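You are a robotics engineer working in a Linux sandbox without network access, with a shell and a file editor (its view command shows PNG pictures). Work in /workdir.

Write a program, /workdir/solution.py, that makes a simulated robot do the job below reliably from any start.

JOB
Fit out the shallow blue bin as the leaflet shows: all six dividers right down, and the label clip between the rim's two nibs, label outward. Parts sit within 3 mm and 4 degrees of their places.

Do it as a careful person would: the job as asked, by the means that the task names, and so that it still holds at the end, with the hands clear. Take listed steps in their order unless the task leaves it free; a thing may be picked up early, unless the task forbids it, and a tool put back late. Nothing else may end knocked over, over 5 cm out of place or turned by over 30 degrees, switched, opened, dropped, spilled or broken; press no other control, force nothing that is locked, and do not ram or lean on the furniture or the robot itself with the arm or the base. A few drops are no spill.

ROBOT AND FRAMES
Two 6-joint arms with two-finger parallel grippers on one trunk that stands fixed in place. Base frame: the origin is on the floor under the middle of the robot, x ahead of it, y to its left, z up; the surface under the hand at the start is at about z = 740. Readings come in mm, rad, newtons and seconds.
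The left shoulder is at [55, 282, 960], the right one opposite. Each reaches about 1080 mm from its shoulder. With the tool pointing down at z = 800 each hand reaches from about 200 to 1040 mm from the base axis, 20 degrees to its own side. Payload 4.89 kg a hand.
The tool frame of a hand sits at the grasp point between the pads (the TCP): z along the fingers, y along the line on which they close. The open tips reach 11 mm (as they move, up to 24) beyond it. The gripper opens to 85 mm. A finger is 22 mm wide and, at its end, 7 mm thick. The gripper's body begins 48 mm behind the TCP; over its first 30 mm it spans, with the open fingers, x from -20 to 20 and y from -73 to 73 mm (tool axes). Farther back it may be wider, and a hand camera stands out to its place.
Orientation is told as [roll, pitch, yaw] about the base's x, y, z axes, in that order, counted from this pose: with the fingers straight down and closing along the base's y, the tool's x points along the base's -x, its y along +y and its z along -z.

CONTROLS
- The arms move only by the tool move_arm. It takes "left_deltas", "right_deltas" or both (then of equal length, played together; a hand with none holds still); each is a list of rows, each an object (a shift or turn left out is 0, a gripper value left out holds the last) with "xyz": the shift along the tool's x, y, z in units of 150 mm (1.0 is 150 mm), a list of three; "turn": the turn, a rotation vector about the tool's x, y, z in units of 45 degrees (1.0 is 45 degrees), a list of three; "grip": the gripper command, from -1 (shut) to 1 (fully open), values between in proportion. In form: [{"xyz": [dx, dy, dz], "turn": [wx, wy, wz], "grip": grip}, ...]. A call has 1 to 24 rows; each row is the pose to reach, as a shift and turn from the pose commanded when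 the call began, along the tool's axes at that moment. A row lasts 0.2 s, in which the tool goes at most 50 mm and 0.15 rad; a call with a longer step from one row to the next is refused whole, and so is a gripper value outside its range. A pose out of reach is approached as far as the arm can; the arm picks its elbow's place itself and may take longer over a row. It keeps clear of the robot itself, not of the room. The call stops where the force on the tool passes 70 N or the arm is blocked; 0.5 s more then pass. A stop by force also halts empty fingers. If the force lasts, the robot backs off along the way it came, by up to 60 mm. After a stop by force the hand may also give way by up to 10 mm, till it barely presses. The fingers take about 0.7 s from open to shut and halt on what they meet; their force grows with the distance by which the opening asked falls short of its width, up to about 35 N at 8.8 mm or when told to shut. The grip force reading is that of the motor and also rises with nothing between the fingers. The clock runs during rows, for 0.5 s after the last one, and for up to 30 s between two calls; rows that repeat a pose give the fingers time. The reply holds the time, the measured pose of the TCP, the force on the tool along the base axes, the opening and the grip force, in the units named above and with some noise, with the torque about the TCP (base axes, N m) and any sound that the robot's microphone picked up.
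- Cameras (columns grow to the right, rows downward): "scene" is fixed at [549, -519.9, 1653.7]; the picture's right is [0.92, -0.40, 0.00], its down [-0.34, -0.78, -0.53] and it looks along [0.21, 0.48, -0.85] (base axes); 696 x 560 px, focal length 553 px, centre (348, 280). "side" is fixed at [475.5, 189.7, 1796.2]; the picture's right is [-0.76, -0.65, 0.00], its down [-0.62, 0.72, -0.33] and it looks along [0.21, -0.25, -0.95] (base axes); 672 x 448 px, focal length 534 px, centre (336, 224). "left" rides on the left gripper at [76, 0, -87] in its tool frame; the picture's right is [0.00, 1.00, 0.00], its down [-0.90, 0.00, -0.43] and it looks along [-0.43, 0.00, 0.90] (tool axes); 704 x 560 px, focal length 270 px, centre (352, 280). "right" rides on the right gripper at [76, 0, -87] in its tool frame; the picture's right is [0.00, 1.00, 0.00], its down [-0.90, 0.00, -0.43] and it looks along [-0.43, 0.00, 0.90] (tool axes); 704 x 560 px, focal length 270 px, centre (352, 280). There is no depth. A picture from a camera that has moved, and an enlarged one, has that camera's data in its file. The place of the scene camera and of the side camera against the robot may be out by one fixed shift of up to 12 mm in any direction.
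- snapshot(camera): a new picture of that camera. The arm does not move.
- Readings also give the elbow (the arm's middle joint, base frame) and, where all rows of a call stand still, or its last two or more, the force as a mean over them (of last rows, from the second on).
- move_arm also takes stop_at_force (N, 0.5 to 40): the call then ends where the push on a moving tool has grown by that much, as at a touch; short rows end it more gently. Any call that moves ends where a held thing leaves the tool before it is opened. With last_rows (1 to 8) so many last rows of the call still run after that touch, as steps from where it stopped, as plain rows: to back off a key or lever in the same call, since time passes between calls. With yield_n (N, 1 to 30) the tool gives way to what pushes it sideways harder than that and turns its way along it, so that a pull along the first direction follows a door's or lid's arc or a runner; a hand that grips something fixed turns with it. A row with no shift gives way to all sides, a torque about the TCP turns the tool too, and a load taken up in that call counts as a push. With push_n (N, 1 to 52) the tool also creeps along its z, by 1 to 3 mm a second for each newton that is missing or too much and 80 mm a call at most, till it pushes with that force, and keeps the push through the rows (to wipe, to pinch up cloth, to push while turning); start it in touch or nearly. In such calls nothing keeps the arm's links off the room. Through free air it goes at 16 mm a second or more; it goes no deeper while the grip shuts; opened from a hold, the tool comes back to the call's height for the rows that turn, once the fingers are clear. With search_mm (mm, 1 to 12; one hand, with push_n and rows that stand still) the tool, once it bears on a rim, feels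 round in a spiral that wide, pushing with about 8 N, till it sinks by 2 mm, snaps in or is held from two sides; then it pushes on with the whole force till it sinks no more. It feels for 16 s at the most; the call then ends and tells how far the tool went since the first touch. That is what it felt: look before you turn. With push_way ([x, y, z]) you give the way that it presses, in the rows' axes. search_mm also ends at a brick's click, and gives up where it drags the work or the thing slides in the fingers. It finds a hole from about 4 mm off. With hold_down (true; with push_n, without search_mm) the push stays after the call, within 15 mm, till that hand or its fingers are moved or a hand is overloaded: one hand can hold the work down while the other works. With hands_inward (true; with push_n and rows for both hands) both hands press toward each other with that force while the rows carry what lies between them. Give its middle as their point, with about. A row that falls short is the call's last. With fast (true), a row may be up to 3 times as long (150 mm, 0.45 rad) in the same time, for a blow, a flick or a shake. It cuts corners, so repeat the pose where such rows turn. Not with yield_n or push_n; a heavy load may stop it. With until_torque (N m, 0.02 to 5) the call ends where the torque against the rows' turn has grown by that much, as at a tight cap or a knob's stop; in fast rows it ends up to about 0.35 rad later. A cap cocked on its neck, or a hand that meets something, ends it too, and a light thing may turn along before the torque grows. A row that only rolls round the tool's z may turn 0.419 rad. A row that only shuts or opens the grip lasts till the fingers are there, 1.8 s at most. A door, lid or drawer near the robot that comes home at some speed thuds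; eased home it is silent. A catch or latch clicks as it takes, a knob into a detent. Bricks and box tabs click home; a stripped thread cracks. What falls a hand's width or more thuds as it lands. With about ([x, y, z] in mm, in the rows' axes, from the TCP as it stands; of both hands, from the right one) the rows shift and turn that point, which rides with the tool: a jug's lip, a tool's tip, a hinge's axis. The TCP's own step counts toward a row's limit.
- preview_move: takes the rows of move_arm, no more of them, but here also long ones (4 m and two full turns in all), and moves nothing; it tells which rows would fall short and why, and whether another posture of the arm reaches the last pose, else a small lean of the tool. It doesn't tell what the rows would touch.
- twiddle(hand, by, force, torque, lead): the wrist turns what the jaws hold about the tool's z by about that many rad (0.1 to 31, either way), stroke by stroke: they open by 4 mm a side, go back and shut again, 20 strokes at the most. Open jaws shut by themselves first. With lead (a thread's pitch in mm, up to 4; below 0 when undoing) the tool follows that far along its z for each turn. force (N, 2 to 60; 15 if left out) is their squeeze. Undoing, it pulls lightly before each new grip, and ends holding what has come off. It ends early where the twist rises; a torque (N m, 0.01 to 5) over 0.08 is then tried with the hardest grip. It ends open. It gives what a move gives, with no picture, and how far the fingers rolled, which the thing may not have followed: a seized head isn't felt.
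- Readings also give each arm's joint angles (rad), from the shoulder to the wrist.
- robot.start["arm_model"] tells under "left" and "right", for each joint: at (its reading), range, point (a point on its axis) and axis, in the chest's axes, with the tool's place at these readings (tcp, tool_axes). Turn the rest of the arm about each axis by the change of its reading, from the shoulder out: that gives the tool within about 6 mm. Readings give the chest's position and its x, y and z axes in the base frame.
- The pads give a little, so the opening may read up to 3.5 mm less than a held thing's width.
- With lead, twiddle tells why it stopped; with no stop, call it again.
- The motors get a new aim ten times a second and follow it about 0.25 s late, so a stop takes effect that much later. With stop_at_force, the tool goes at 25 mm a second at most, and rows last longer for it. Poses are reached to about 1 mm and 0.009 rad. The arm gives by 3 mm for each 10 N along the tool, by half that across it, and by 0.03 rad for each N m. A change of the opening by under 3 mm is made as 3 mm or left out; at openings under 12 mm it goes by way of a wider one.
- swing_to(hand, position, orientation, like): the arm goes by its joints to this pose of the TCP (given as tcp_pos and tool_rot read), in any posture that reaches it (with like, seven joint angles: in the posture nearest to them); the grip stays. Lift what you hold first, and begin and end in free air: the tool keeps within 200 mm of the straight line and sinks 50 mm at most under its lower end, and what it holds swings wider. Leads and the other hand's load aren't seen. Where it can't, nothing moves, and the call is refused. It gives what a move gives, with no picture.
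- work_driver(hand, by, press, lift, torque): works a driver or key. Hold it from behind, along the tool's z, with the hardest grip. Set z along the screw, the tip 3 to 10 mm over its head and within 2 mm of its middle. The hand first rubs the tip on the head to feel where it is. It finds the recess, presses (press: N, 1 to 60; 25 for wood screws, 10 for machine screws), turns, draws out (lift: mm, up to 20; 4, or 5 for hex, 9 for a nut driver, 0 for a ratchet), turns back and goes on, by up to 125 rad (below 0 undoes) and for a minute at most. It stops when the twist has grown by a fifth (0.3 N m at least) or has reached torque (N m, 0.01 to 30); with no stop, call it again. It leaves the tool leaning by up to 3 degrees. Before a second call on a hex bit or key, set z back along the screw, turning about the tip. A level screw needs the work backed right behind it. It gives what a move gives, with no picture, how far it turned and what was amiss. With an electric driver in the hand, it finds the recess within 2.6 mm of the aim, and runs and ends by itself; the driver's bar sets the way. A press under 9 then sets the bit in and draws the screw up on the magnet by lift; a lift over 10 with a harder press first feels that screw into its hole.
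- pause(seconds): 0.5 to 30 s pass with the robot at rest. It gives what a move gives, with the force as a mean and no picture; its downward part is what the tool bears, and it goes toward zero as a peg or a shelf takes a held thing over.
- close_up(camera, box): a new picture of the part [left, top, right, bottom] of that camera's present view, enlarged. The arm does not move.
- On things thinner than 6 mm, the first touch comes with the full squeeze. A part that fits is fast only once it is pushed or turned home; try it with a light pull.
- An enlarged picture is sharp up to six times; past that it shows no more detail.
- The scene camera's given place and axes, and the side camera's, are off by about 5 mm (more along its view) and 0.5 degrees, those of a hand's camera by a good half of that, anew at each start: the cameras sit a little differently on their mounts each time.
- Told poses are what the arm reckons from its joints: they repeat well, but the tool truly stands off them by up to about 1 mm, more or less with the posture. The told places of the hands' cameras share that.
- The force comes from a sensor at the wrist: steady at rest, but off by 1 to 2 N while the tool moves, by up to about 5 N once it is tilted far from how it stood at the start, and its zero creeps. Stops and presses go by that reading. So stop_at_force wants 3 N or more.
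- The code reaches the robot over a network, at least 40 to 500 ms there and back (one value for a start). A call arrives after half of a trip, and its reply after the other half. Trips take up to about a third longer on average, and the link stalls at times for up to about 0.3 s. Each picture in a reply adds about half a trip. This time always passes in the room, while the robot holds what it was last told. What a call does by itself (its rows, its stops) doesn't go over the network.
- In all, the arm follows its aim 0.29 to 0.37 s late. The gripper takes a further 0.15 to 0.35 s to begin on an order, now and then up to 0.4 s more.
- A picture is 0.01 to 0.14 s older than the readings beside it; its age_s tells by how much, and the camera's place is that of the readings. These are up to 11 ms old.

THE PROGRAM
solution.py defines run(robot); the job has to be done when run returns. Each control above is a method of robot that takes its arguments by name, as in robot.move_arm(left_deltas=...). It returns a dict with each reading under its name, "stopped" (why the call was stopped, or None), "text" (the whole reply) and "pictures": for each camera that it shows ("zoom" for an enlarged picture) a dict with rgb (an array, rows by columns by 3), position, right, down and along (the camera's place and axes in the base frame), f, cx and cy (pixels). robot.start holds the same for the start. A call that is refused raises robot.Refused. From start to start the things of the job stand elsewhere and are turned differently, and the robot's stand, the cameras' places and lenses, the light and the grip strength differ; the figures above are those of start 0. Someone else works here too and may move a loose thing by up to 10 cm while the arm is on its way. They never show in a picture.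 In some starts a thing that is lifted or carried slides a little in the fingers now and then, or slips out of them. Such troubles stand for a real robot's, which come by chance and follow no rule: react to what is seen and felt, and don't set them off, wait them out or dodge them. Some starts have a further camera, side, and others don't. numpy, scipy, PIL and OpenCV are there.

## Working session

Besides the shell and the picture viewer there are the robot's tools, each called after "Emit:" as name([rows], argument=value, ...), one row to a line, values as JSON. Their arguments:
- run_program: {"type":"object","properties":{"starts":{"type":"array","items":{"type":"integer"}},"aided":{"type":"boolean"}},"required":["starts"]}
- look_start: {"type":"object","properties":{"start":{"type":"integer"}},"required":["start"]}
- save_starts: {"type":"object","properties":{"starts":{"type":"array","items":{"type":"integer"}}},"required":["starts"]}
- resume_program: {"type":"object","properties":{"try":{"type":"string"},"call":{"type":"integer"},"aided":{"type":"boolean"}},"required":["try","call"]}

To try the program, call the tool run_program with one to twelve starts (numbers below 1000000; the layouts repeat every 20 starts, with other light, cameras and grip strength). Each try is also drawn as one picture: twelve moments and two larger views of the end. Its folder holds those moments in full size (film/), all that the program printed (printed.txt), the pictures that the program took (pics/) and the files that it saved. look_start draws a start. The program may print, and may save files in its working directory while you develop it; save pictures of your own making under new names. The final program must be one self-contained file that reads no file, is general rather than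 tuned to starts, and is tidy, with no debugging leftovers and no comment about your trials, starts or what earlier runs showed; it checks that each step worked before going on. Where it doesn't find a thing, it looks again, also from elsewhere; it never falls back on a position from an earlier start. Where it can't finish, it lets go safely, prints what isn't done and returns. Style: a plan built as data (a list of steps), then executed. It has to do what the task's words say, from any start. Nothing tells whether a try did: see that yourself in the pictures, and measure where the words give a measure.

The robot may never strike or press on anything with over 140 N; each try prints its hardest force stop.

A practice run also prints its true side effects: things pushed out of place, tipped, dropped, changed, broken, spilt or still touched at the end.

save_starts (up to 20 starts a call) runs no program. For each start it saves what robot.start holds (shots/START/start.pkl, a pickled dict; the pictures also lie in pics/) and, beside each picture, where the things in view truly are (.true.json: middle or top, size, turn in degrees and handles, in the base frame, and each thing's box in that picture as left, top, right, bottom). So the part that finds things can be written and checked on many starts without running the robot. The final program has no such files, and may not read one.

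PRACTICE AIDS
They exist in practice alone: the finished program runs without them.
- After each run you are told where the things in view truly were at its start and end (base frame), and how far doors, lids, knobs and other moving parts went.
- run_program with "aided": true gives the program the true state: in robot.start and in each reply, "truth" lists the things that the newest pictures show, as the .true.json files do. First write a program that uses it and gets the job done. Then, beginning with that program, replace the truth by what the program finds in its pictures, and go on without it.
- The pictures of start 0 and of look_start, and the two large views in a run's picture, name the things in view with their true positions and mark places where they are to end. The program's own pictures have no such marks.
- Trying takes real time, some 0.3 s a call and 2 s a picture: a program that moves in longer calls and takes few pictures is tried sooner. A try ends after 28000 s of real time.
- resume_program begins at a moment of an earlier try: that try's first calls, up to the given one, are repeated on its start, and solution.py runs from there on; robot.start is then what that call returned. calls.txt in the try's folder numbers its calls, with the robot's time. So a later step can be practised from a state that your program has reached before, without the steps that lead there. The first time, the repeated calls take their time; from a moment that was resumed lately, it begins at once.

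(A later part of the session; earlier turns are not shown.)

```bash
cd /workdir && cat src/e_grasps.py src/f_bench.py src/g_finding.py
```

```text
# ---------------------------------------------------------------- ways to hold the things

PAD_CENTRE = 12  # behind the fingertips
APPROACH = 45


@dataclass(eq=False)
class Grasp:
    tool: np.ndarray  # in the thing's frame
    width: float
    opening: int
    cost: float = 0

    @property
    def pinch(self):
        """Whether the pads lie on the part's two broad faces."""
        return abs(self.tool[1, 1]) > 0.95

    @property
    def from_top(self):
        return self.pinch and self.tool[2, 2] < -0.55 and self.tool[2, 3] > 5

    @property
    def advance(self):
        """How far the fingertips come forward as they shut."""
        return tip_reach(self.width) - tip_reach(self.opening)

    @cached_property
    def sweep(self):
        """The room that the open hand takes on its way in."""
        return place_balls(backed(self.tool, np.array([-self.advance, 20, APPROACH])), hand_balls(self.opening)).reshape(-1, 4)

    def goes_with(self, other):
        """Whether a second hand has room to take the other grasp while this one is held."""
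        wrists = [backed(grasp.tool, TOOL_LENGTH)[:3, 3] for grasp in (self, other)]
        return (length(wrists[0] - wrists[1]) > 210 and self.tool[:3, 2] @ other.tool[:3, 2] > -0.55
                and ball_gap(self.sweep, other.sweep) > 6)


def box_grasps(shape, across, face, offsets, bites, spares, pitches=(0,), rolls=(0,)):
    """Grasps that shut along one axis of a box and come in over either face of another."""
    half, grasps = shape.boxes[0, 1], []
    for side, spin, offset, bite, spare, pitch, roll in product((1, -1), (0, np.pi), offsets, bites, spares, pitches, rolls):
        frame = np.eye(4)
        frame[:3, :3] = np.c_[np.cross(across, side * face), across, side * face]
        width = 2 * half @ across * np.cos(roll * DEG)
        depth = bite + half @ across * abs(np.sin(roll * DEG))
        tool = (frame @ pose((offset, 0, half @ face), roll * DEG * X) @ pose((PAD_CENTRE - depth) * Z, pitch * DEG * Y)
                @ upright(0, 0, tip_reach(width) - PAD_CENTRE, spin) @ FINGERS_DOWN)
        cost = abs(offset) / 90 + (pitch / 50) ** 2 + abs(roll) / 25 + 1.5 / np.sqrt(bite) + 6 / spare - 0.6
        grasps.append(Grasp(tool, width, round(width + spare), cost))
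    return grasps


@lru_cache(maxsize=None)
def grasps_of(shape):
    pitches = (0, -10, 10, -20, 20, -32, 32, -45, 45)
    if shape is BIN:
        walls = [upright(x, y, 0, 0) for x, y in product((-56.8, 56.8), (-96, 96))] + [upright(x, 0, 0, np.pi / 2) for x in (-146, 146)]
        return [Grasp(wall @ pose((RIM_HEIGHT - 6) * Z, pitch * DEG * Y) @ upright(0, 0, 10, spin) @ FINGERS_DOWN,
                      RIM_WIDTH, 30, abs(wall[1, 3]) / 500 + abs(pitch) / 100)
                for wall, spin, pitch in product(walls, (0, np.pi), (0, -20, 20))]
    if shape is CLIP:
        sides = ((Y, X), (X, Y), (X, Z), (Z, X), (Z, Y))
        return box_grasps(shape, Y, Z, (0, -9, 9), (22, 14), (20, 11), pitches + (-54, 54)) + [
            grasp for across, face in sides for grasp in box_grasps(shape, across, face, (0, -7, 7), (13, 7), (18, 10), (0, -25, 25))]
    cell = SHORT_PLACES[1] - SHORT_PLACES[0] if shape is LONG else LONG_PLACES[1] - LONG_PLACES[0]
    offsets = [k * cell / 4 for k in range(-10, 11) if abs(k * cell / 4) < shape.boxes[0, 1, 0] - 11]
    return (box_grasps(shape, Y, Z, offsets[1::2], (22, 13), (20, 11), pitches)
            + box_grasps(shape, Y, X, (0,), (22,), (20,), pitches)
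            + box_grasps(shape, Z, Y, offsets, (2.2, 5, 11), (12,), rolls=range(-30, 31, 5)))
# ---------------------------------------------------------------- the bench: what is where, and safe ways about it

class Bench:
    def __init__(self, robot):
        self.robot, self.rng = robot, np.random.default_rng(0)
        self.arms = left, right = Arm(robot, "left"), Arm(robot, "right")
        left.partner, right.partner = right, left
        self.cameras = {name: Camera(picture, {"left": left, "right": right}.get(name))
                        for name, picture in robot.start["pictures"].items()}
        self.bin = self.leaflet = None
        self.bin_shift = np.eye(4)  # what the robot has done to the bin's pose, in the bin's frame
        self.racks = {}
        self.loose = []
        self.filled = []
        self.last_seen = {}  # by shape: a lost part as it was last known

    @property
    def holder(self):
        return next((arm for arm in self.arms if arm.held), None)

    def things(self, *but):
        fitted = [Thing(seat.shape, self.bin.pose @ seat.places[0]) for seat in self.filled if seat not in but]
        return [thing for thing in (self.bin, self.leaflet, *self.racks.values(), *self.loose, *fitted)
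                if thing and thing not in but]

    def parts(self, shape):
        return [part for part in self.loose if part.shape is shape]

    def open_seats(self, shape):
        return [seat for seat in SEATS if seat.shape is shape and seat not in self.filled]

    def missing(self, shape):
        return len(self.open_seats(shape)) - len(self.parts(shape))

    def forget(self, thing):
        self.loose = [part for part in self.loose if part is not thing]
        self.last_seen[thing.shape] = thing

    def nearest_arm(self, place):
        return min(self.arms, key=lambda arm: length(place - arm.base))

    def room(self, balls, *but):
        return np.min([np.full(balls.shape[:-2], 1e3)] + [thing.gap(balls) for thing in self.things(*but)], 0)

    def inside(self, points):
        """How far points lie within the stretch of table that the things stand on."""
        feet = np.concatenate([thing.balls[:, :2] for thing in self.things()]).astype(np.float32)
        corners = cv2.convexHull(feet)[:, 0]
        inward = unit(np.roll(corners, -1, 0) - corners) @ [[0, 1], [-1, 0]]
        return (points[..., :2] @ inward.T - dot(corners, inward)).min(-1)

    def workable(self, arm, tools, spare=10):
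        """Whether the arm reaches the poses without its wrist swinging out sideways beyond the work."""
        joints, reached = arm.posture(tools, spare)
        outermost = max(arm.sign * thing.centre[1] for thing in self.things() + list(self.last_seen.values()))
        return reached & (arm.sign * joints[..., 0, 1] < max(520, outermost + 30))

    def way_to(self, arm, goal, opening):
        """Stations of a clear way to a pose, or None."""
        partner = arm.partner.loaded_balls(arm.partner.pose)
        for detour, height in product(([], [arm.home]), (SAFE_HEIGHT, 190, 300)):
            stations = [arm.lifted(arm.aim, height), *detour, arm.lifted(goal, height), goal]
            path = arm.route(stations, 15)
            balls = arm.loaded_balls(np.concatenate([[arm.aim], path]), opening)
            gaps = (self.room(balls), 12), (ball_gap(balls, partner), 35)
            if arm.reaches(path, -4).all() and all(gap.min() >= min(need, gap[0] - 2, gap[-1] - 2) for gap, need in gaps):
                return stations
        return None

    def travel(self, arm, goal, opening=None):
        stations = self.way_to(arm, goal, opening)
        if not stations and goal is not arm.home:
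            self.park(arm.partner)
            stations = self.way_to(arm, goal, opening)
        if not stations:
            raise Trouble(f"the {arm.side} hand has no clear way")
        above = arm.lifted(goal)
        if arm.follow(arm.route(stations[:-1] + [above], 30 if arm.held else 45), opening, rest=2) or (
                above[2, 3] > goal[2, 3] + 0.5 and arm.feel(goal)):
            raise Trouble(f"the {arm.side} hand met something on its way")

    def park(self, arm):
        if not arm.held and length(arm.pose[:3, 3] - arm.home[:3, 3]) > 20:
            self.travel(arm, arm.home, FULLY_OPEN)

    def make_way(self, arm, goal):
        """Sends the other arm home if it is near to where this one is going."""
        if ball_gap(arm.loaded_balls(np.array([goal, arm.lifted(goal)])), arm.partner.balls(arm.partner.pose)).min() < 50:
            self.park(arm.partner)

    def view(self, name, picture):
        return View(self.cameras[name], picture, np.concatenate([arm.balls(arm.pose) for arm in self.arms]))

    def photograph(self, name, target=None, radius=None):
        if radius is None:
            return self.view(name, self.robot.snapshot(camera=name)["pictures"][name])
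        return self.view(name, self.robot.close_up(camera=name, box=self.cameras[name].box_around(target, radius))["pictures"]["zoom"])

    def look(self, arm, target, azimuth, elevation=62 * DEG, distance=320, radius=None):
        """A picture from a hand, taken from as near to that direction and distance as it has room and a clear sight."""
        options = grid(azimuth + np.arange(0, 360, 15) * DEG, np.array([32, 42, 52, 62, 72, 82]) * DEG, (1, 1.2, 1.45))
        bearings = turned(Z, options[:, 0]) @ turned(Y, -options[:, 1])
        eyes = target + bearings[:, :3, 0] * distance * options[:, 2:]
        tools = (upright(*eyes.T, options[:, 0] + np.pi) @ turned(Y, options[:, 1] - 80 * DEG) @ FINGERS_DOWN
                 @ pose(-self.cameras[arm.side].mount[:3, 3]))
        costs = length(bearings[:, :3, 0] - (turned(Z, azimuth) @ turned(Y, -elevation))[:3, 0]) + options[:, 2] / 2
        partner = arm.partner.balls(arm.partner.pose)
        sight = target + np.linspace(0.1, 1, 19)[:, None] * (eyes - target)[:, None]
        sight = np.concatenate([sight, np.zeros(sight.shape[:-1] + (1,))], -1)
        costs += (ball_gap(sight[:, 3:], partner) < 15) + (self.room(sight, *self.loose) < 4)
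        possible = self.workable(arm, tools)
        for tool in tools[possible][np.argsort(costs[possible])]:
            balls = arm.balls(tool, FULLY_OPEN)
            if (headroom(balls) > SAFE_HEIGHT and self.room(balls) > 25
                    and ball_gap(balls, arm.partner.loaded_balls(arm.partner.pose)) > 60 and self.way_to(arm, tool, FULLY_OPEN)):
                self.travel(arm, tool, FULLY_OPEN)
                return self.photograph(arm.side, target, radius)
        raise Trouble(f"the {arm.side} hand finds no place to look from")

    def survey(self, arm, target, **options):
        """Pictures of a place from three sides."""
        if length(arm.partner.pose[:2, 3] - target[:2]) < 500:
            self.park(arm.partner)
        middle = np.pi + self.rng.uniform(-0.4, 0.4)
        return [self.look(arm, target, middle + arm.sign * turn * DEG, **options) for turn in (80, 0, -80)]
# ---------------------------------------------------------------- finding things

IN_PINCH = np.array([20, 0.5, 20, 0.006, 0.3, 0.003])


def find_bin(bench):
    """A first, rough place for the bin and the leaflet, from all cameras."""
    views = [bench.photograph(name) for name in bench.cameras]
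    bench.bin = find_standing(BIN, views, [], 700 * X, 700, bench.rng, gate=10)
    bench.leaflet = bench.bin and find_standing(LEAFLET, views, [bench.bin], bench.bin.centre, 700, bench.rng, gate=10)
    if not bench.leaflet:
        for arm in bench.arms:
            arm.follow(arm.route([raised(arm.home, 100) @ pose(turn=bench.rng.uniform(-0.3, 0.3, 3))], 45))
        raise Trouble("the bin and the leaflet are not both in sight")


def calibrate(bench):
    """Learns from the bin, seen from several sides, how the hands' cameras truly sit; notes where the parts seem to be."""
    for arm in bench.arms:
        bench.cameras[arm.side].correction = np.eye(4)
    surveys = [bench.survey(arm, bench.bin.centre + 55 * Z) for arm in bench.arms]
    views = sum(surveys, [])
    bench.bin = find_standing(BIN, views, [], bench.bin.centre, 200, bench.rng, gate=4) or bench.bin
    for view in views:
        lock_on(bench.bin, view, bench.rng)
    adjust({bench.bin: ON_TABLE}, views, calibrate=True)
    if min(judge(BIN, bench.bin.pose[None], [view])[1][0] for view in views) < 0.5:
        raise Trouble("the pictures of the bin do not agree")
    face_nibs(bench, views)
    bench.leaflet = find_standing(LEAFLET, views, [bench.bin], bench.leaflet.centre, 130, bench.rng, gate=2) or bench.leaflet
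    low, high = bench.bin.centre - (500, 700, 4), bench.bin.centre + (400, 700, 120)
    for shape in (LONG, SHORT):
        seen = [find_dividers(shape, bench.missing(shape), views, low, high, bench.things(), bench.rng) for views in surveys]
        if any(seen):
            bench.last_seen[shape] = Thing(shape, pose(np.median([part.centre for part in sum(seen, [])], 0)))


def face_nibs(bench, views):
    """Turns the bin's frame so that the nibs are on its -y wall."""
    hide(views, bench.things(bench.bin))
    ways = bench.bin.pose @ turned(Z, (0, np.pi))
    contrasts = np.array([nib_contrast(way, views) for way in ways])
    if not contrasts.max() > 1.5 * contrasts.min():
        raise Trouble("the nibs do not show")
    bench.bin.pose = ways[np.argmax(contrasts)]


def track_bin(bench, views):
    """Brings the bin's pose up to date, wherever it has been moved."""
    others = bench.things(bench.bin, *SEATS) + [arm.held for arm in bench.arms if arm.held]
    hide(views, others)
    seen, outline, _ = search(BIN, scatter(bench.bin.pose[None], 100, ON_TABLE / 8, bench.rng), views, ON_TABLE, bench.rng, 2)
    if outline < 0.75:
        seen = find_standing(BIN, views, others, bench.bin.centre, 200, bench.rng, gate=2)
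    if not seen:
        raise Lost(bench.bin, "does not show")
    turn = np.pi * (abs(wrap(yaw_of(seen.pose) - yaw_of(bench.bin.pose))) > np.pi / 2)
    bench.bin.pose = seen.pose @ turned(Z, turn)


def look_at_bin(bench):
    views = bench.survey(bench.nearest_arm(bench.bin.centre), bench.bin.centre + 55 * Z)
    track_bin(bench, views)
    bench.last_seen.pop(BIN, None)
    return views


def likely_spots(bench, shape):
    """Places to look for a part, the likeliest first."""
    if shape in bench.last_seen:
        yield bench.last_seen[shape].centre
    if shape is CLIP:
        for arm in bench.arms:
            bench.park(arm)
        views = [bench.photograph(name) for name in bench.cameras]
        hide(views, [bench.leaflet, Thing(LEAFLET, bench.leaflet.pose @ pose(-20 * X))])
        yield from red_spots(views, bench.bin.centre - (500, 750, 0), bench.bin.centre + (400, 750, 110))[:1]
    for shift in ((0, 300), (0, -300), (-60, 0), (-100, 500), (-100, -500), (150, 350), (150, -350), (-150, 200), (-150, -200)):
        yield bench.bin.centre + (*shift, 0)


def look_for_dividers(bench, shape, spot, views):
    low, high = spot - (280, 280, 34), spot + (280, 280, 120)
    bench.loose = [part for part in bench.loose if part.shape is not shape or length(part.centre - spot) > 160]
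    bench.loose += find_dividers(shape, bench.missing(shape), views, low, high, bench.things(), bench.rng)
    if shape not in bench.racks and bench.parts(shape):
        rack = find_standing(RACKS[shape], views, bench.things(), spot, 220, bench.rng, gate=1.5)
        bench.racks.update({shape: rack} if rack else {})


def look_for_clip(bench, spot, views):
    hide(views, bench.things())
    spots = red_spots(views, spot - (350, 350, 30), spot + (350, 350, 80))
    spots = spots[bench.leaflet.gap(np.c_[spots, np.zeros(len(spots))][:, None]) > 0]
    close_ups = []
    for elevation in (55 * DEG, 75 * DEG) if len(spots) else ():
        bench.last_seen[CLIP] = Thing(CLIP, pose(spots[0]))
        close_ups += bench.survey(bench.nearest_arm(spots[0]), spots[0], elevation=elevation, distance=240, radius=60)
        hide(close_ups, bench.things())
        closer = red_spots(close_ups, spots[0] - 70, spots[0] + 70)
        clip = len(closer) and find_clip(closer[0], close_ups, bench.rng)
        if clip:
            bench.loose.append(Thing(CLIP, at_rest(clip)))
            return


def find_parts(bench, shape, enough=None):
    """Looks, from one place after another, till so many parts of a shape are known; all of them if not told."""
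    enough = len(bench.open_seats(shape)) if enough is None else enough
    for spot in likely_spots(bench, shape):
        spot = np.r_[spot[:2], TABLE + 30]
        views = bench.survey(bench.nearest_arm(spot), spot)
        if length(spot - bench.bin.centre) < 300:
            track_bin(bench, views)
        if shape is CLIP:
            look_for_clip(bench, spot, views)
        else:
            look_for_dividers(bench, shape, spot, views)
        if len(bench.parts(shape)) >= enough:
            break
    bench.last_seen.pop(shape, None)


def take_stock(bench, needed):
    """Looks for whatever has been lost from sight; one part of the needed shape has to turn up."""
    if BIN in bench.last_seen:
        look_at_bin(bench)
    for shape in (LONG, SHORT, CLIP):
        if shape in bench.last_seen or (shape is needed and not bench.parts(shape)):
            find_parts(bench, shape, enough=int(shape is needed))
    if not bench.parts(needed):
        raise Trouble(f"no {needed.name} is to be found")


def still_there(bench, arm, part):
    view = bench.photograph(arm.side)
    view.hide_behind(bench.things(part))
    poses = scatter(part.pose[None], 150, (2, 2, 2, 0.03, 0.005, 0.005), bench.rng)
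    return judge(part.shape, best_of(part.shape, poses, [view], 2, 1), [view], 2)[1][0] > 0.3


def squared(held_at):
    """A pinched part's pose in the tool frame, with its faces flat on the pads."""
    normal = held_at[:3, 1] * np.sign(held_at[1, 1])
    flat = pose(held_at[:3, 3] * (1, 0, 1)) @ swing(normal, Y) @ pose(-held_at[:3, 3])
    return flat @ held_at


def see_held(bench, arm, views):
    """Finds how the part truly sits in the fingers."""
    part, pads = arm.held, pose((tip_reach(arm.opening) - PAD_CENTRE) * Z)
    pinched = abs(arm.held_at[1, 1]) > 0.95
    slides = [scatter(pads[None], 300, scale * np.array([4, 0.3, 2, 0 if pinched else 0.08, 0.06, 0]), bench.rng) for scale in (1, 5)]
    hide(views, bench.things())
    seen, outline, _ = search(part.shape, arm.pose @ np.concatenate(slides) @ inverse(pads) @ arm.held_at, views, LOOSE,
                              bench.rng, gate=1.2, lookalikes=False)
    if outline < 0.35:
        raise Trouble(f"the {part.shape.name} does not show well in the hand")
    arm.held_at = inverse(arm.pose) @ seen.pose
    if pinched:
        arm.held_at = squared(arm.held_at)
    part.pose = arm.pose @ arm.held_at


def see_held_over_bin(bench, arm, side_view):
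    """Measures the held part and the bin in the same pictures, so that errors of the cameras cancel."""
    views = [side_view, bench.photograph(arm.side)]
    track_bin(bench, views)
    for view in views:
        lock_on(bench.bin, view, bench.rng)
    adjust({bench.bin: ON_TABLE}, views)
    see_held(bench, arm, views)
    hide(views, bench.things(bench.bin))
    adjust({bench.bin: ON_TABLE, arm.held: IN_PINCH}, views, gates=(2, 1.5, 1, 0.7, 0.7))
    arm.hold(arm.held)
    return views
```

```bash
cd /workdir && cat src/h_handling.py src/i_plan.py dev/hooks.py dev/build.py
```

```text
# ---------------------------------------------------------------- choosing grasps

HANDOVER_COST = 2.5


def hover_height(seat):
    """How far over its seat a part is when it is at the safe height."""
    return SAFE_HEIGHT - seat.places[0, 2, 3] + seat.shape.boxes[0, 1, 2]


def seat_place(bench, arm, seat, grasp, spare=10):
    """The pose in the bin's frame in which the arm can seat a part that it holds so, or None."""
    if not grasp.from_top:
        return None
    for place in sorted(seat.places, key=lambda place: (bench.bin.pose @ place @ grasp.tool)[0, 0]):
        tools = raised(bench.bin.pose @ place @ grasp.tool, np.array([0, 12, hover_height(seat)]))
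        if bench.workable(arm, tools, spare).all() and bench.room(arm.balls(tools, grasp.width + 12)).min() > 1 + spare / 10:
            return place
    return None


def seating_grasps(bench, seat):
    """For each arm, the grasps with which it can seat the part; the best first."""
    grasps = sorted((grasp for grasp in grasps_of(seat.shape) if grasp.from_top and grasp.cost < 1.6 and abs(grasp.tool[0, 3]) < 75),
                    key=lambda grasp: grasp.cost)
    return {arm: [grasp for grasp in grasps if seat_place(bench, arm, seat, grasp) is not None] for arm in bench.arms}


def least_cost(arm, grasp, seating):
    return grasp.cost + (grasp.cost if grasp in seating[arm] else HANDOVER_COST)


def full_cost(arm, grasp, seating):
    """The cost of a grasp and of the handovers that it takes to get the part seated from there."""
    if grasp in seating[arm]:
        return 2 * grasp.cost
    onward = next((2 * other.cost for other in seating[arm.partner] if grasp.goes_with(other)), np.inf)
    return grasp.cost + HANDOVER_COST + min(onward, HANDOVER_COST + 2)


def way_up(bench, part):
    """The direction in which a part comes free best, and the room that it has that way."""
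    ways = unit(np.r_[[Z], grid((-0.5, 0, 0.5), (-0.5, 0, 0.5), [1])])
    steps = pose(ways[:, None] * np.array([8, 16, 26, 40, 60])[:, None]) @ part.pose
    rooms = np.minimum(bench.room(place_balls(steps, part.shape.balls), part, *bench.racks.values()).min(1), 2)
    return ways[np.argmax(rooms)], rooms.max()


def choose_pick(bench, seat):
    """The part, the arm and the grasp that get the seat filled most simply, or None."""
    seating, grasps, options = seating_grasps(bench, seat), grasps_of(seat.shape), []
    for part, arm in product(bench.parts(seat.shape), bench.arms):
        tools = part.pose @ np.array([grasp.tool for grasp in grasps])
        lift = SAFE_HEIGHT - headroom(part.balls)
        possible = bench.workable(arm, np.array([tools, raised(tools, lift), raised(backed(tools, APPROACH), lift / 2)])).all(0)
        extra = (2 - way_up(bench, part)[1]) / 2 + length(part.centre - bench.bin.centre) / 2000 + tools[:, 0, 0] / 20
        options += [(least_cost(arm, grasps[k], seating) + extra[k], extra[k], part, arm, grasps[k]) for k in np.nonzero(possible)[0]]
    best, best_cost = None, np.inf
    for bound, extra, part, arm, grasp in sorted(options, key=lambda option: option[0]):
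        if bound >= best_cost:
            break
        hand = place_balls(part.pose, grasp.sweep)
        if headroom(hand) < 0.2 or part.gap(hand) < 2:
            continue
        room = bench.room(np.r_[hand, arm.link_balls(part.pose @ grasp.tool)], part)
        tightness = max(0, 6 - room) / 4
        if room > 0.2 and bound + tightness < best_cost:
            cost = full_cost(arm, grasp, seating) + extra + tightness
            if cost < best_cost:
                best, best_cost = (part, arm, grasp), cost
    return best


# ---------------------------------------------------------------- picking up, handing over, putting down

def release(arm):
    arm.held = None
    arm.grip(min(FULLY_OPEN, arm.opening + 14))
    arm.move(backed(arm.aim, APPROACH), step=10)


def take_hold(arm, thing, grasp):
    """From just short of a grasp: feels its way in and shuts the fingers."""
    tool = thing.pose @ grasp.tool
    shallow = headroom(place_balls(thing.pose, grasp.sweep)) < 3
    if arm.feel(backed(tool, -(grasp.advance + 4) * shallow), force=4):
        if (inverse(tool) @ arm.pose)[2, 3] < grasp.advance - 5:
            arm.move(backed(tool, APPROACH), step=10)
            raise Lost(thing, "is not free to be gripped")
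        arm.move(backed(arm.aim, max(grasp.advance - 0.5, 1)), step=5)
    arm.grip(0)
    if not -4 < arm.opening - grasp.width < 2 + grasp.width / 8 or arm.opening < 1:
        arm.grip(max(grasp.opening, arm.opening + 8))
        arm.move(backed(tool, APPROACH), step=10)
        raise Lost(thing, "did not come between the fingers")
    arm.held, arm.held_at = thing, inverse(grasp.tool)


def pick(bench, part, arm, grasp):
    ready = backed(part.pose @ grasp.tool, APPROACH)
    bench.make_way(arm, ready)
    try:
        bench.travel(arm, ready, grasp.opening)
    except Trouble as trouble:
        raise Lost(part, f"was not reached: {trouble}") from trouble
    if not still_there(bench, arm, part):
        raise Lost(part, "is not where it was seen")
    way = way_up(bench, part)[0]
    take_hold(arm, part, grasp)
    bench.loose.remove(part)
    arm.move(pose(30 * way) @ arm.aim, step=8)


def meeting_poses(bench, giver, grasp):
    """Poses of the held part in which the other hand can take it with that grasp; the best first."""
    taker, part, given = giver.partner, giver.held, inverse(giver.held_at)
    level = swing(unit(given[:3, 2] + grasp.tool[:3, 2]), -Z)
    together = np.r_[grasp.sweep, part.shape.balls, place_balls(given, hand_balls(round(giver.opening)))]
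    spots = grid(np.arange(-200, 101, 60), np.arange(-360, 361, 60), [0]) + bench.bin.centre
    spots = spots[bench.inside(spots) > 30]
    spots[:, 2] = SAFE_HEIGHT + 3 - headroom(place_balls(level, together))
    poses = np.concatenate([[part.pose], (pose(spots)[:, None] @ turned(Z, np.arange(0, 360, 20) * DEG) @ level).reshape(-1, 4, 4)])
    for arm, tool in ((giver, given), (taker, grasp.tool)):
        poses = poses[bench.workable(arm, poses @ tool) & bench.workable(arm, poses @ backed(tool, APPROACH))]
    if not len(poses):
        return
    beside_bin = (np.abs(carry(inverse(bench.bin.pose), poses[:, :3, 3])[:, :2]) - (150, 100)).max(1)
    change = inverse(part.pose) @ poses
    effort = length(change[:, :3, 3]) / 400 + length(turn_of(change)) / 4
    for frame in poses[np.argsort(np.where(effort < 1e-3, -10, effort - np.clip(beside_bin, 0, 100) / 80))][:150]:
        arms = giver.balls(frame @ given), taker.balls(frame @ grasp.tool, grasp.opening)
        links = giver.link_balls(frame @ given), taker.link_balls(frame @ grasp.tool)
        everything = np.r_[place_balls(frame, together), links[0], links[1]]
        if (min(ball_gap(arms[0], links[1]), ball_gap(arms[1], links[0])) > 30 and bench.room(everything) > 15
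                and headroom(everything) > SAFE_HEIGHT - 25):
            yield frame


def choose_handover(bench, giver, seat):
    """The other hand's best grasp on the held part, and the part's pose for it."""
    taker, seating = giver.partner, seating_grasps(bench, seat)
    given = Grasp(inverse(giver.held_at), giver.opening, round(giver.opening + 14))
    best, best_cost = None, np.inf
    for grasp in sorted(grasps_of(seat.shape), key=lambda grasp: least_cost(taker, grasp, seating)):
        if least_cost(taker, grasp, seating) >= best_cost:
            break
        if given.goes_with(grasp) and Thing(seat.shape, np.eye(4)).gap(grasp.sweep) > 2:
            cost = full_cost(taker, grasp, seating)
            frame = next(meeting_poses(bench, giver, grasp), None) if cost < best_cost else None
            if frame is not None:
                best, best_cost = (grasp, frame), cost
    return best


def hand_over(bench, giver, seat):
    """Passes the held part to the other hand, in a grasp that is nearer to seating it."""
    taker, part = giver.partner, giver.held
    for seen in (False, True, True):
        choice = choose_handover(bench, giver, seat)
        if not choice:
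            break
        grasp, frame = choice
        if seen and np.allclose(frame, part.pose):
            bench.travel(taker, backed(part.pose @ grasp.tool, APPROACH), grasp.opening)
            see_held(bench, giver, views + [bench.photograph(taker.side)])
            if taker.feel(part.pose @ grasp.tool, force=4):
                taker.move(backed(taker.aim, APPROACH), step=10)
                raise Trouble("the hands met in the handover")
            giver.held = None
            taker.grip(0)
            release(giver)
            if taker.opening < 1:
                raise Lost(part, "fell in the handover")
            taker.held, taker.held_at = part, inverse(grasp.tool)
            return
        bench.park(taker)
        bench.travel(giver, frame @ inverse(giver.held_at))
        azimuth = heading_of(giver.pose[:3, 2] - (frame @ grasp.tool)[:3, 2])
        radius = length(part.shape.boxes[0, 1]) + 35
        views = [bench.look(taker, part.centre, azimuth + turn, 45 * DEG, 280, radius) for turn in (-0.9, 0.9)]
        views.append(bench.photograph(giver.side))
        see_held(bench, giver, views)
    put_down(bench, giver)
    raise Lost(part, "could not be handed over")


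def put_down(bench, arm):
    """Sets the held part down where the table is free."""
    shifts = grid(np.arange(-300, 301, 30), np.arange(-450, 451, 30), [0])
    low = raised(arm.aim, -headroom(arm.loaded_balls(arm.aim)))
    tools = pose(shifts) @ low
    merit = (np.minimum(bench.room(arm.loaded_balls(raised(tools, 3))), 50) - length(shifts) / 30
             + np.minimum(bench.inside((tools @ arm.held_at)[:, :3, 3]), 0) * 2)
    merit -= 1e3 * ~(bench.workable(arm, tools) & bench.workable(arm, raised(tools, SAFE_HEIGHT)))
    goal = tools[np.argmax(merit)]
    bench.make_way(arm, goal)
    bench.travel(arm, arm.lifted(goal))
    arm.feel(raised(goal, -3), force=4)
    release(arm)


# ---------------------------------------------------------------- sliding the bin

def slide_bin(bench, goals):
    """Slides the bin by its rim to the first of the poses that it has a clear way to; tells whether there was one."""
    shell = BIN.balls[(np.abs(BIN.balls[:, :2]) > (146, 96)).any(1)]
    for goal in goals:
        path = np.concatenate([[bench.bin.pose], straight(bench.bin.pose, goal, 12)])
        rooms = bench.room(place_balls(path, shell), bench.bin, *SEATS)
        if rooms.min() < min(6, rooms[0] - 0.5) or rooms[-1] < 6:
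            continue
        for grasp, arm in product(sorted(grasps_of(BIN), key=lambda grasp: grasp.cost), bench.arms):
            tools = path @ grasp.tool
            if (bench.workable(arm, np.r_[tools, backed(tools, APPROACH + 10)]).all()
                    and bench.room(place_balls(path, grasp.sweep), bench.bin, *SEATS).min() > 6):
                bench.make_way(arm, tools[0])
                bench.make_way(arm, tools[-1])
                bench.travel(arm, backed(tools[0], APPROACH), grasp.opening)
                if not still_there(bench, arm, bench.bin):
                    raise Lost(bench.bin, "is not where it was seen")
                take_hold(arm, bench.bin, grasp)
                try:
                    arm.follow(straight(path[0], goal, 6) @ inverse(path[0]) @ arm.aim, stop_at_force=20)
                finally:
                    bench.bin_shift = bench.bin_shift @ inverse(path[0]) @ bench.bin.pose
                    bench.bin.pose = upright(*bench.bin.centre[:2], TABLE, yaw_of(bench.bin.pose))
                    release(arm)
                look_at_bin(bench)
                return True
    return False


def bring_bin_within_reach(bench, seat):
    """Slides the bin if that is simpler than filling the open seats of this kind where it stands."""
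    fetcher = bench.nearest_arm(np.mean([part.centre for part in bench.parts(seat.shape)], 0))
    grasps = [grasp for grasp in grasps_of(seat.shape) if grasp.from_top and abs(grasp.tool[0, 3]) < 9 and grasp.cost < 0.45]
    changes = grid(np.arange(-135, 61, 15), np.arange(-90, 91, 15), np.arange(-48, 49, 12) * DEG)
    goals = pose(changes * (1, 1, 0)) @ bench.bin.pose @ turned(Z, changes[:, 2])
    costs = length(changes[:, :2]) / 80 + np.abs(changes[:, 2]) + 1.5 * changes.any(1)
    costs += out_of_place(bench.bin_shift @ inverse(bench.bin.pose) @ goals)
    costs += 1e3 * (bench.inside(carry(goals, np.array(rectangle(150, 100, 0)))).min(1) < -45)
    for each in bench.open_seats(seat.shape):
        tools = goals[:, None] @ each.places[0] @ np.array([grasp.tool for grasp in grasps])
        costs += np.min([np.where(arm.reaches(tools, 16) & arm.reaches(raised(tools, hover_height(each)), 16),
                                  [2 * grasp.cost + (arm is not fetcher) * (HANDOVER_COST + 1) for grasp in grasps], 20).min(1)
                         for arm in bench.arms], 0)
    better = costs < costs[~changes.any(1)]
    slide_bin(bench, goals[better][np.argsort(costs[better])])


def out_of_place(shift):
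    return (length(shift[..., :2, 3]) > 42) | (np.abs(yaw_of(shift)) > 26 * DEG)


def put_bin_back(bench):
    if BIN in bench.last_seen:
        look_at_bin(bench)
    if out_of_place(bench.bin_shift):
        changes = grid(np.arange(-24, 25, 12), np.arange(-24, 25, 12), np.arange(-20, 21, 10) * DEG)
        changes = changes[np.argsort(length(changes * (1, 1, 100)))]
        if not slide_bin(bench, bench.bin.pose @ inverse(bench.bin_shift) @ upright(*changes[:, :2].T, 0, changes[:, 2])):
            raise Trouble("the bin has no clear way back")


# ---------------------------------------------------------------- seating a part

def miss_of(part, frame):
    """How far the part's corners are, at most, from where they would be in a pose: along its x, y and z."""
    corners = grid(*part.shape.boxes[0].T)
    return np.abs(carry(inverse(frame) @ part.pose, corners) - corners).max(0)


def insert(bench, arm, seat, place):
    """Lines the held part up over its seat by sight, lowers it by feel, pushes it home and lets go."""
    part, watcher = arm.held, arm.partner

    def tool_at(height):
        return raised(bench.bin.pose @ place @ inverse(arm.held_at), height)

    def middle():
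        return (bench.bin.centre + (bench.bin.pose @ place)[:3, 3]) / 2 + 65 * Z

    high = hover_height(seat)
    low = high - (SAFE_HEIGHT - RIM_HEIGHT) + 9
    bench.make_way(arm, tool_at(high))
    bench.travel(arm, tool_at(high))
    sides = yaw_of(part.pose) + np.array([-125, -55, 55, 125]) * DEG + bench.rng.uniform(-0.2, 0.2)
    azimuth = sides[np.argmax(np.cos(sides - heading_of(watcher.base - part.centre) + watcher.sign * 0.6))]
    side_view = bench.look(watcher, middle(), azimuth, 42 * DEG, 340, radius=170)
    for height in (high, low, low, low):
        views = see_held_over_bin(bench, arm, side_view)
        if part.shape is CLIP and label_lead(part, views) < -0.5:
            arm.held_at = arm.held_at @ turned(Z, np.pi)
            raise Trouble("the label faces the wrong way")
        if seat_place(bench, arm, seat, Grasp(inverse(arm.held_at), arm.opening, 0), spare=0) is None:
            raise Trouble(f"the {part.shape.name} cannot be seated as it is held")
        miss = miss_of(part, raised(bench.bin.pose @ place, height)).max()
        if miss > 15:
            bench.travel(arm, tool_at(high))
        arm.settle(tool_at(low))
        if miss < 3:
            break
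        side_view = bench.photograph(watcher.side, middle(), 170)
    arm.feel(tool_at(-3), force=7)
    if arm.pose[2, 3] - tool_at(0)[2, 3] < high - (SAFE_HEIGHT - RIM_HEIGHT) - 15:
        arm.follow([arm.aim] * 8, push_n=seat.push, push_way=(-arm.aim[2, :3]).tolist())
        see_held_over_bin(bench, arm, bench.photograph(watcher.side, middle(), 170))
        if (miss_of(part, bench.bin.pose @ place) < (3, 2.5, 2.5)).all():
            bench.filled.append(seat)
            release(arm)
            return
    arm.move(raised(arm.aim, tool_at(low)[2, 3] - arm.aim[2, 3]), step=5)
    raise Trouble(f"the {part.shape.name} did not go down into its place")


def fit(bench, seat):
    """Gets a part into its seat from wherever it is."""
    if not bench.holder:
        take_stock(bench, seat.shape)
        bring_bin_within_reach(bench, seat)
        choice = choose_pick(bench, seat)
        if not choice:
            raise Lost(bench.parts(seat.shape)[0], "lies where no hand can grip it")
        pick(bench, *choice)
    for _ in range(4):
        arm = bench.holder
        place = seat_place(bench, arm, seat, Grasp(inverse(arm.held_at), arm.opening, 0), spare=2)
        if place is not None:
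            return insert(bench, arm, seat, place)
        hand_over(bench, arm, seat)
    raise Trouble(f"no hand got a grip with which to seat the {seat.shape.name}")
# ---------------------------------------------------------------- the plan

def check_bin(bench):
    """Looks whether every part sits in its place."""
    views = look_at_bin(bench)
    for view in views:
        lock_on(bench.bin, view, bench.rng)
    adjust({bench.bin: ON_TABLE}, views)
    for seat in SEATS:
        hide(views, bench.things(seat))
        place = bench.bin.pose @ seat.places[0]
        part, outline, _ = search(seat.shape, scatter(place[None], 60, LOOSE / 15, bench.rng), views, LOOSE, bench.rng, lookalikes=False)
        print(seat.name, miss_of(part, place).round(1), round(outline, 2), judge(seat.shape, place[None], views, 1.5)[1].round(2))


def clear_hands(bench):
    for arm in bench.arms:
        if arm.held:
            put_down(bench, arm)
    for arm in sorted(bench.arms, key=lambda arm: length(arm.pose[:3, 3] - arm.home[:3, 3])):
        bench.park(arm)


@dataclass
class Step:
    aim: str
    action: object
    arguments: tuple = ()
    attempts: int = 3


PLAN = [
    Step("find the bin", find_bin, attempts=4),
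    Step("measure the bin and find its nibs", calibrate, attempts=4),
    *(Step(f"find every {shape.name}", find_parts, (shape,)) for shape in (SHORT, LONG, CLIP)),
    *(Step(f"fit {seat.name}", fit, (seat,), attempts=12) for seat in SEATS),
    Step("put the bin back where it stood", put_bin_back),
    Step("check the fitted bin", check_bin),
]
LAST_STEP = Step("take the hands clear", clear_hands)


def carry_out(bench, step):
    """Tells whether the step worked within its attempts."""
    for _ in range(step.attempts):
        try:
            step.action(bench, *step.arguments)
            return True
        except (Trouble, bench.robot.Refused) as trouble:
            print(f"{step.aim}: {trouble}")
            if isinstance(trouble, Lost):
                bench.forget(trouble.thing)
    return False


def run(robot):
    bench, to_do = Bench(robot), list(PLAN)
    while to_do and carry_out(bench, to_do[0]):
        to_do.pop(0)
    if not carry_out(bench, LAST_STEP):
        to_do.append(LAST_STEP)
    print("Not done: " + "; ".join(step.aim for step in to_do) if to_do else "The bin is fitted out.")
# ---- development hooks (not part of the final program)
import pickle as _pk, time as _tm, traceback as _tb, resource as _rs, builtins as _bi
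np.set_printoptions(precision=1, suppress=True, linewidth=220)
cv2.setNumThreads(1)
_S = dict(n=0, t=0, depth=0, log=None, bench=None)
def _log(*a):
    _bi.print('%3d' % _S['n'], ' ' * _S['depth'] + ' '.join(str(x) for x in a), file=_S['log'], flush=True)
def print(*a): _log('##', *a)
def _d(x):
    if isinstance(x, Thing): return x.shape.name.split()[0] + _d(x.pose)
    if isinstance(x, Grasp): return f'G({x.tool[:3,3]} z{x.tool[:3,2].round(2).tolist()} w{x.width:.0f} o{x.opening} c{x.cost:.2f})'
    if isinstance(x, np.ndarray) and x.shape == (4, 4): return f'{x[:3,3]} y{yaw_of(x)/DEG:.1f} t{np.arccos(np.clip(x[2,2],-1,1))/DEG:.1f}'
    if isinstance(x, np.ndarray): return str(x) if x.size < 7 else f'<{len(x)}>'
    if isinstance(x, (list, tuple)): return '(' + ', '.join(filter(None, map(_d, x))) + ')'
    if isinstance(x, Arm): return x.side
    if isinstance(x, (Shape, Seat)): return x.name
    if isinstance(x, (float, np.floating)): return '%.2f' % x
    if isinstance(x, (int, str, bool, np.bool_, type(None))): return str(x)
    return ''
def _wrap(name, before=None, after=None):
    f = globals()[name]
    def g(*a, **k):
        if before: _log(name, before(*a))
        _S['depth'] += 1
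        try: r = f(*a, **k)
        finally: _S['depth'] -= 1
        if after: _log(name, '->', after(r, *a))
        return r
    globals()[name] = g
def _inhand(arm): return f'in hand {arm.held_at[:3,3]} pitch {np.arcsin(arm.held_at[2,0])/DEG:.1f} yaw {np.arcsin(arm.held_at[1,0])/DEG:.2f} roll {np.arcsin(arm.held_at[1,2])/DEG:.1f}'
for _n in ('fit', 'find_parts', 'pick', 'hand_over', 'put_down', 'insert', 'calibrate', 'check_bin', 'release', 'nudge'):
    if _n in globals(): _wrap(_n, lambda *a: _d(a))
_search = search
def search(*a, **k):
    r = _search(*a, **k); _S['last'] = r; _S.setdefault('q', []).append('%.2f/%.2f' % r[1:]); return r
def _q():
    q = _S.get('q', []); _S['q'] = []; return ' '.join(q)
for _n in ('find_dividers', 'find_standing', 'find_clip', 'choose_handover'): _wrap(_n, None, lambda r, *a: _d(r) + ' ' + _q())
_wrap('still_there', None, lambda r, *a: _d(r))
_wrap('slide_bin', None, lambda r, b, g: f'{r} of {len(g)} shift {_d(b.bin_shift)}')
_wrap('take_hold', None, lambda r, arm, t, g: f'opening {arm.opening} off {(inverse(t.pose @ g.tool) @ arm.pose)[:3,3]} F {arm.force}')
_wrap('see_held', None, lambda r, b, arm, v: _inhand(arm) + ' ' + _q())
_wrap('see_held_over_bin', None, lambda r, b, arm, v: _inhand(arm) + f' rel {_d(inverse(b.bin.pose) @ arm.held.pose)} bin {_d(b.bin.pose)} wob {np.array([length(x.wobble[:3,3]) for x in r])}')
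_wrap('face_nibs', None, lambda r, b, v: _d(b.bin) + str([b.cameras[k].correction[:3, 3] for k in ('left', 'right')]) + f' wob {np.array([length(x.wobble[:3,3]) for x in v])}')
class _Spy:
    def __init__(s, robot, rec): s.r, s.rec, s.start, s.Refused = robot, rec, robot.start, robot.Refused
    def __getattr__(s, name):
        def call(**k):
            try: r = getattr(s.r, name)(**k)
            except s.Refused as e:
                _log('REFUSED', name, e)
                if s.rec: _pk.dump((name, k, str(e)), s.rec)
                raise
            _S['n'] += 1
            if s.rec:
                q = dict(r); q['pictures'] = {c: {a: b for a, b in p.items() if a != 'rgb'} for c, p in r.get('pictures', {}).items()}
                _pk.dump((name, k, q), s.rec); s.rec.flush()
            if name == 'move_arm':
                side = 'left' if 'left_deltas' in k else 'right'
                odd = [l for l in r['text'].split('\n') if any(w in l for w in ('short', 'sound', 'clear', 'reach'))]
                if r['stopped'] or 'push_n' in k or odd: _log('>', side, np.array(r[side + '_tcp_pos']), 'F', np.array(r[side + '_wrist_force']), 'push' * ('push_n' in k), str(r['stopped'] or '')[:90], *[o[:140] for o in odd])
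            return r
        return call
_run, _Bench = run, Bench
def Bench(robot):
    _S['bench'] = _Bench(robot); return _S['bench']
def run(robot, replay=False):
    _S['log'] = None if replay else open('log.txt', 'w'); rec = None if replay else open('rec.pkl', 'wb')
    if rec: _pk.dump(robot.start, rec)
    try: _run(_Spy(robot, rec))
    except Exception:
        if replay: raise
        _log('CRASH', _tb.format_exc())
    _log('cpu %.0f s, %.0f MB' % (_tm.process_time(), _rs.getrusage(0).ru_maxrss / 1024))
import glob,sys
parts=[open(f).read().strip('\n') for f in sorted(glob.glob('/workdir/src/*.py'))]
if 'final' not in sys.argv: parts.append(open('/workdir/dev/hooks.py').read().strip('\n'))
for a in sys.argv[1:]:
    if a.endswith('.py'): parts.append(open(a).read())
open('/workdir/solution.py','w').write('\n\n\n'.join(parts)+'\n')
```

Emit:
run_program(starts=[48,49])

```text
start 48: the program ran to its end; ended at 1396 s after 771 calls; force stops 0; side effects: none; picture: runs/009_start48/film.png
truly, at the start (base frame, mm): shallow kitting bin middle [642.0, -40.0, 778.0], turned -27.0 degrees; long divider middle [674.0, 270.0, 770.0], turned 0.0 degrees; long divider middle [739.0, 170.0, 770.0], turned 10.0 degrees; short divider middle [660.0, -275.0, 774.0], turned 0.0 degrees; short divider middle [660.0, -325.0, 774.0], turned 0.0 degrees; short divider middle [660.0, -375.0, 774.0], turned 0.0 degrees; short divider middle [660.0, -425.0, 774.0], turned 0.0 degrees; label clip middle [525.0, 181.0, 756.0], turned -18.0 degrees
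truly, at the end (base frame, mm): shallow kitting bin middle [645.0, -40.0, 778.0], turned -27.0 degrees; long divider middle [659.0, -12.0, 774.0], turned -27.0 degrees; long divider middle [630.0, -68.0, 774.0], turned -27.0 degrees; short divider middle [569.0, -1.0, 774.0], turned 63.0 degrees; short divider middle [619.0, -27.0, 774.0], turned 63.0 degrees; short divider middle [670.0, -53.0, 774.0], turned 63.0 degrees; short divider middle [720.0, -79.0, 774.0], turned 63.0 degrees; label clip middle [601.0, -126.0, 799.0], turned -27.0 degrees

start 49: the program ran to its end; ended at 670 s after 473 calls; force stops 0; side effects: none; picture: runs/009_start49/film.png
truly, at the start (base frame, mm): shallow kitting bin middle [708.0, 66.0, 778.0], turned -18.0 degrees; long divider middle [710.0, 348.0, 774.0], turned 0.0 degrees; long divider middle [712.0, 246.0, 770.0], turned 1.0 degrees; short divider middle [710.0, -175.0, 774.0], turned 0.0 degrees; short divider middle [710.0, -225.0, 774.0], turned 0.0 degrees; short divider middle [710.0, -275.0, 774.0], turned 0.0 degrees; short divider middle [710.0, -325.0, 774.0], turned 0.0 degrees; label clip middle [551.0, 296.0, 756.0], turned 99.0 degrees
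truly, at the end (base frame, mm): shallow kitting bin middle [685.0, 126.0, 778.0], turned -33.0 degrees; long divider middle [552.0, -28.0, 770.0], turned -34.0 degrees; long divider middle [667.0, 100.0, 774.0], turned -33.0 degrees; short divider middle [710.0, -175.0, 774.0], turned 0.0 degrees; short divider middle [710.0, -225.0, 774.0], turned 0.0 degrees; short divider middle [710.0, -275.0, 774.0], turned 0.0 degrees; short divider middle [710.0, -325.0, 774.0], turned 0.0 degrees; label clip middle [551.0, 296.0, 756.0], turned 99.0 degrees
```

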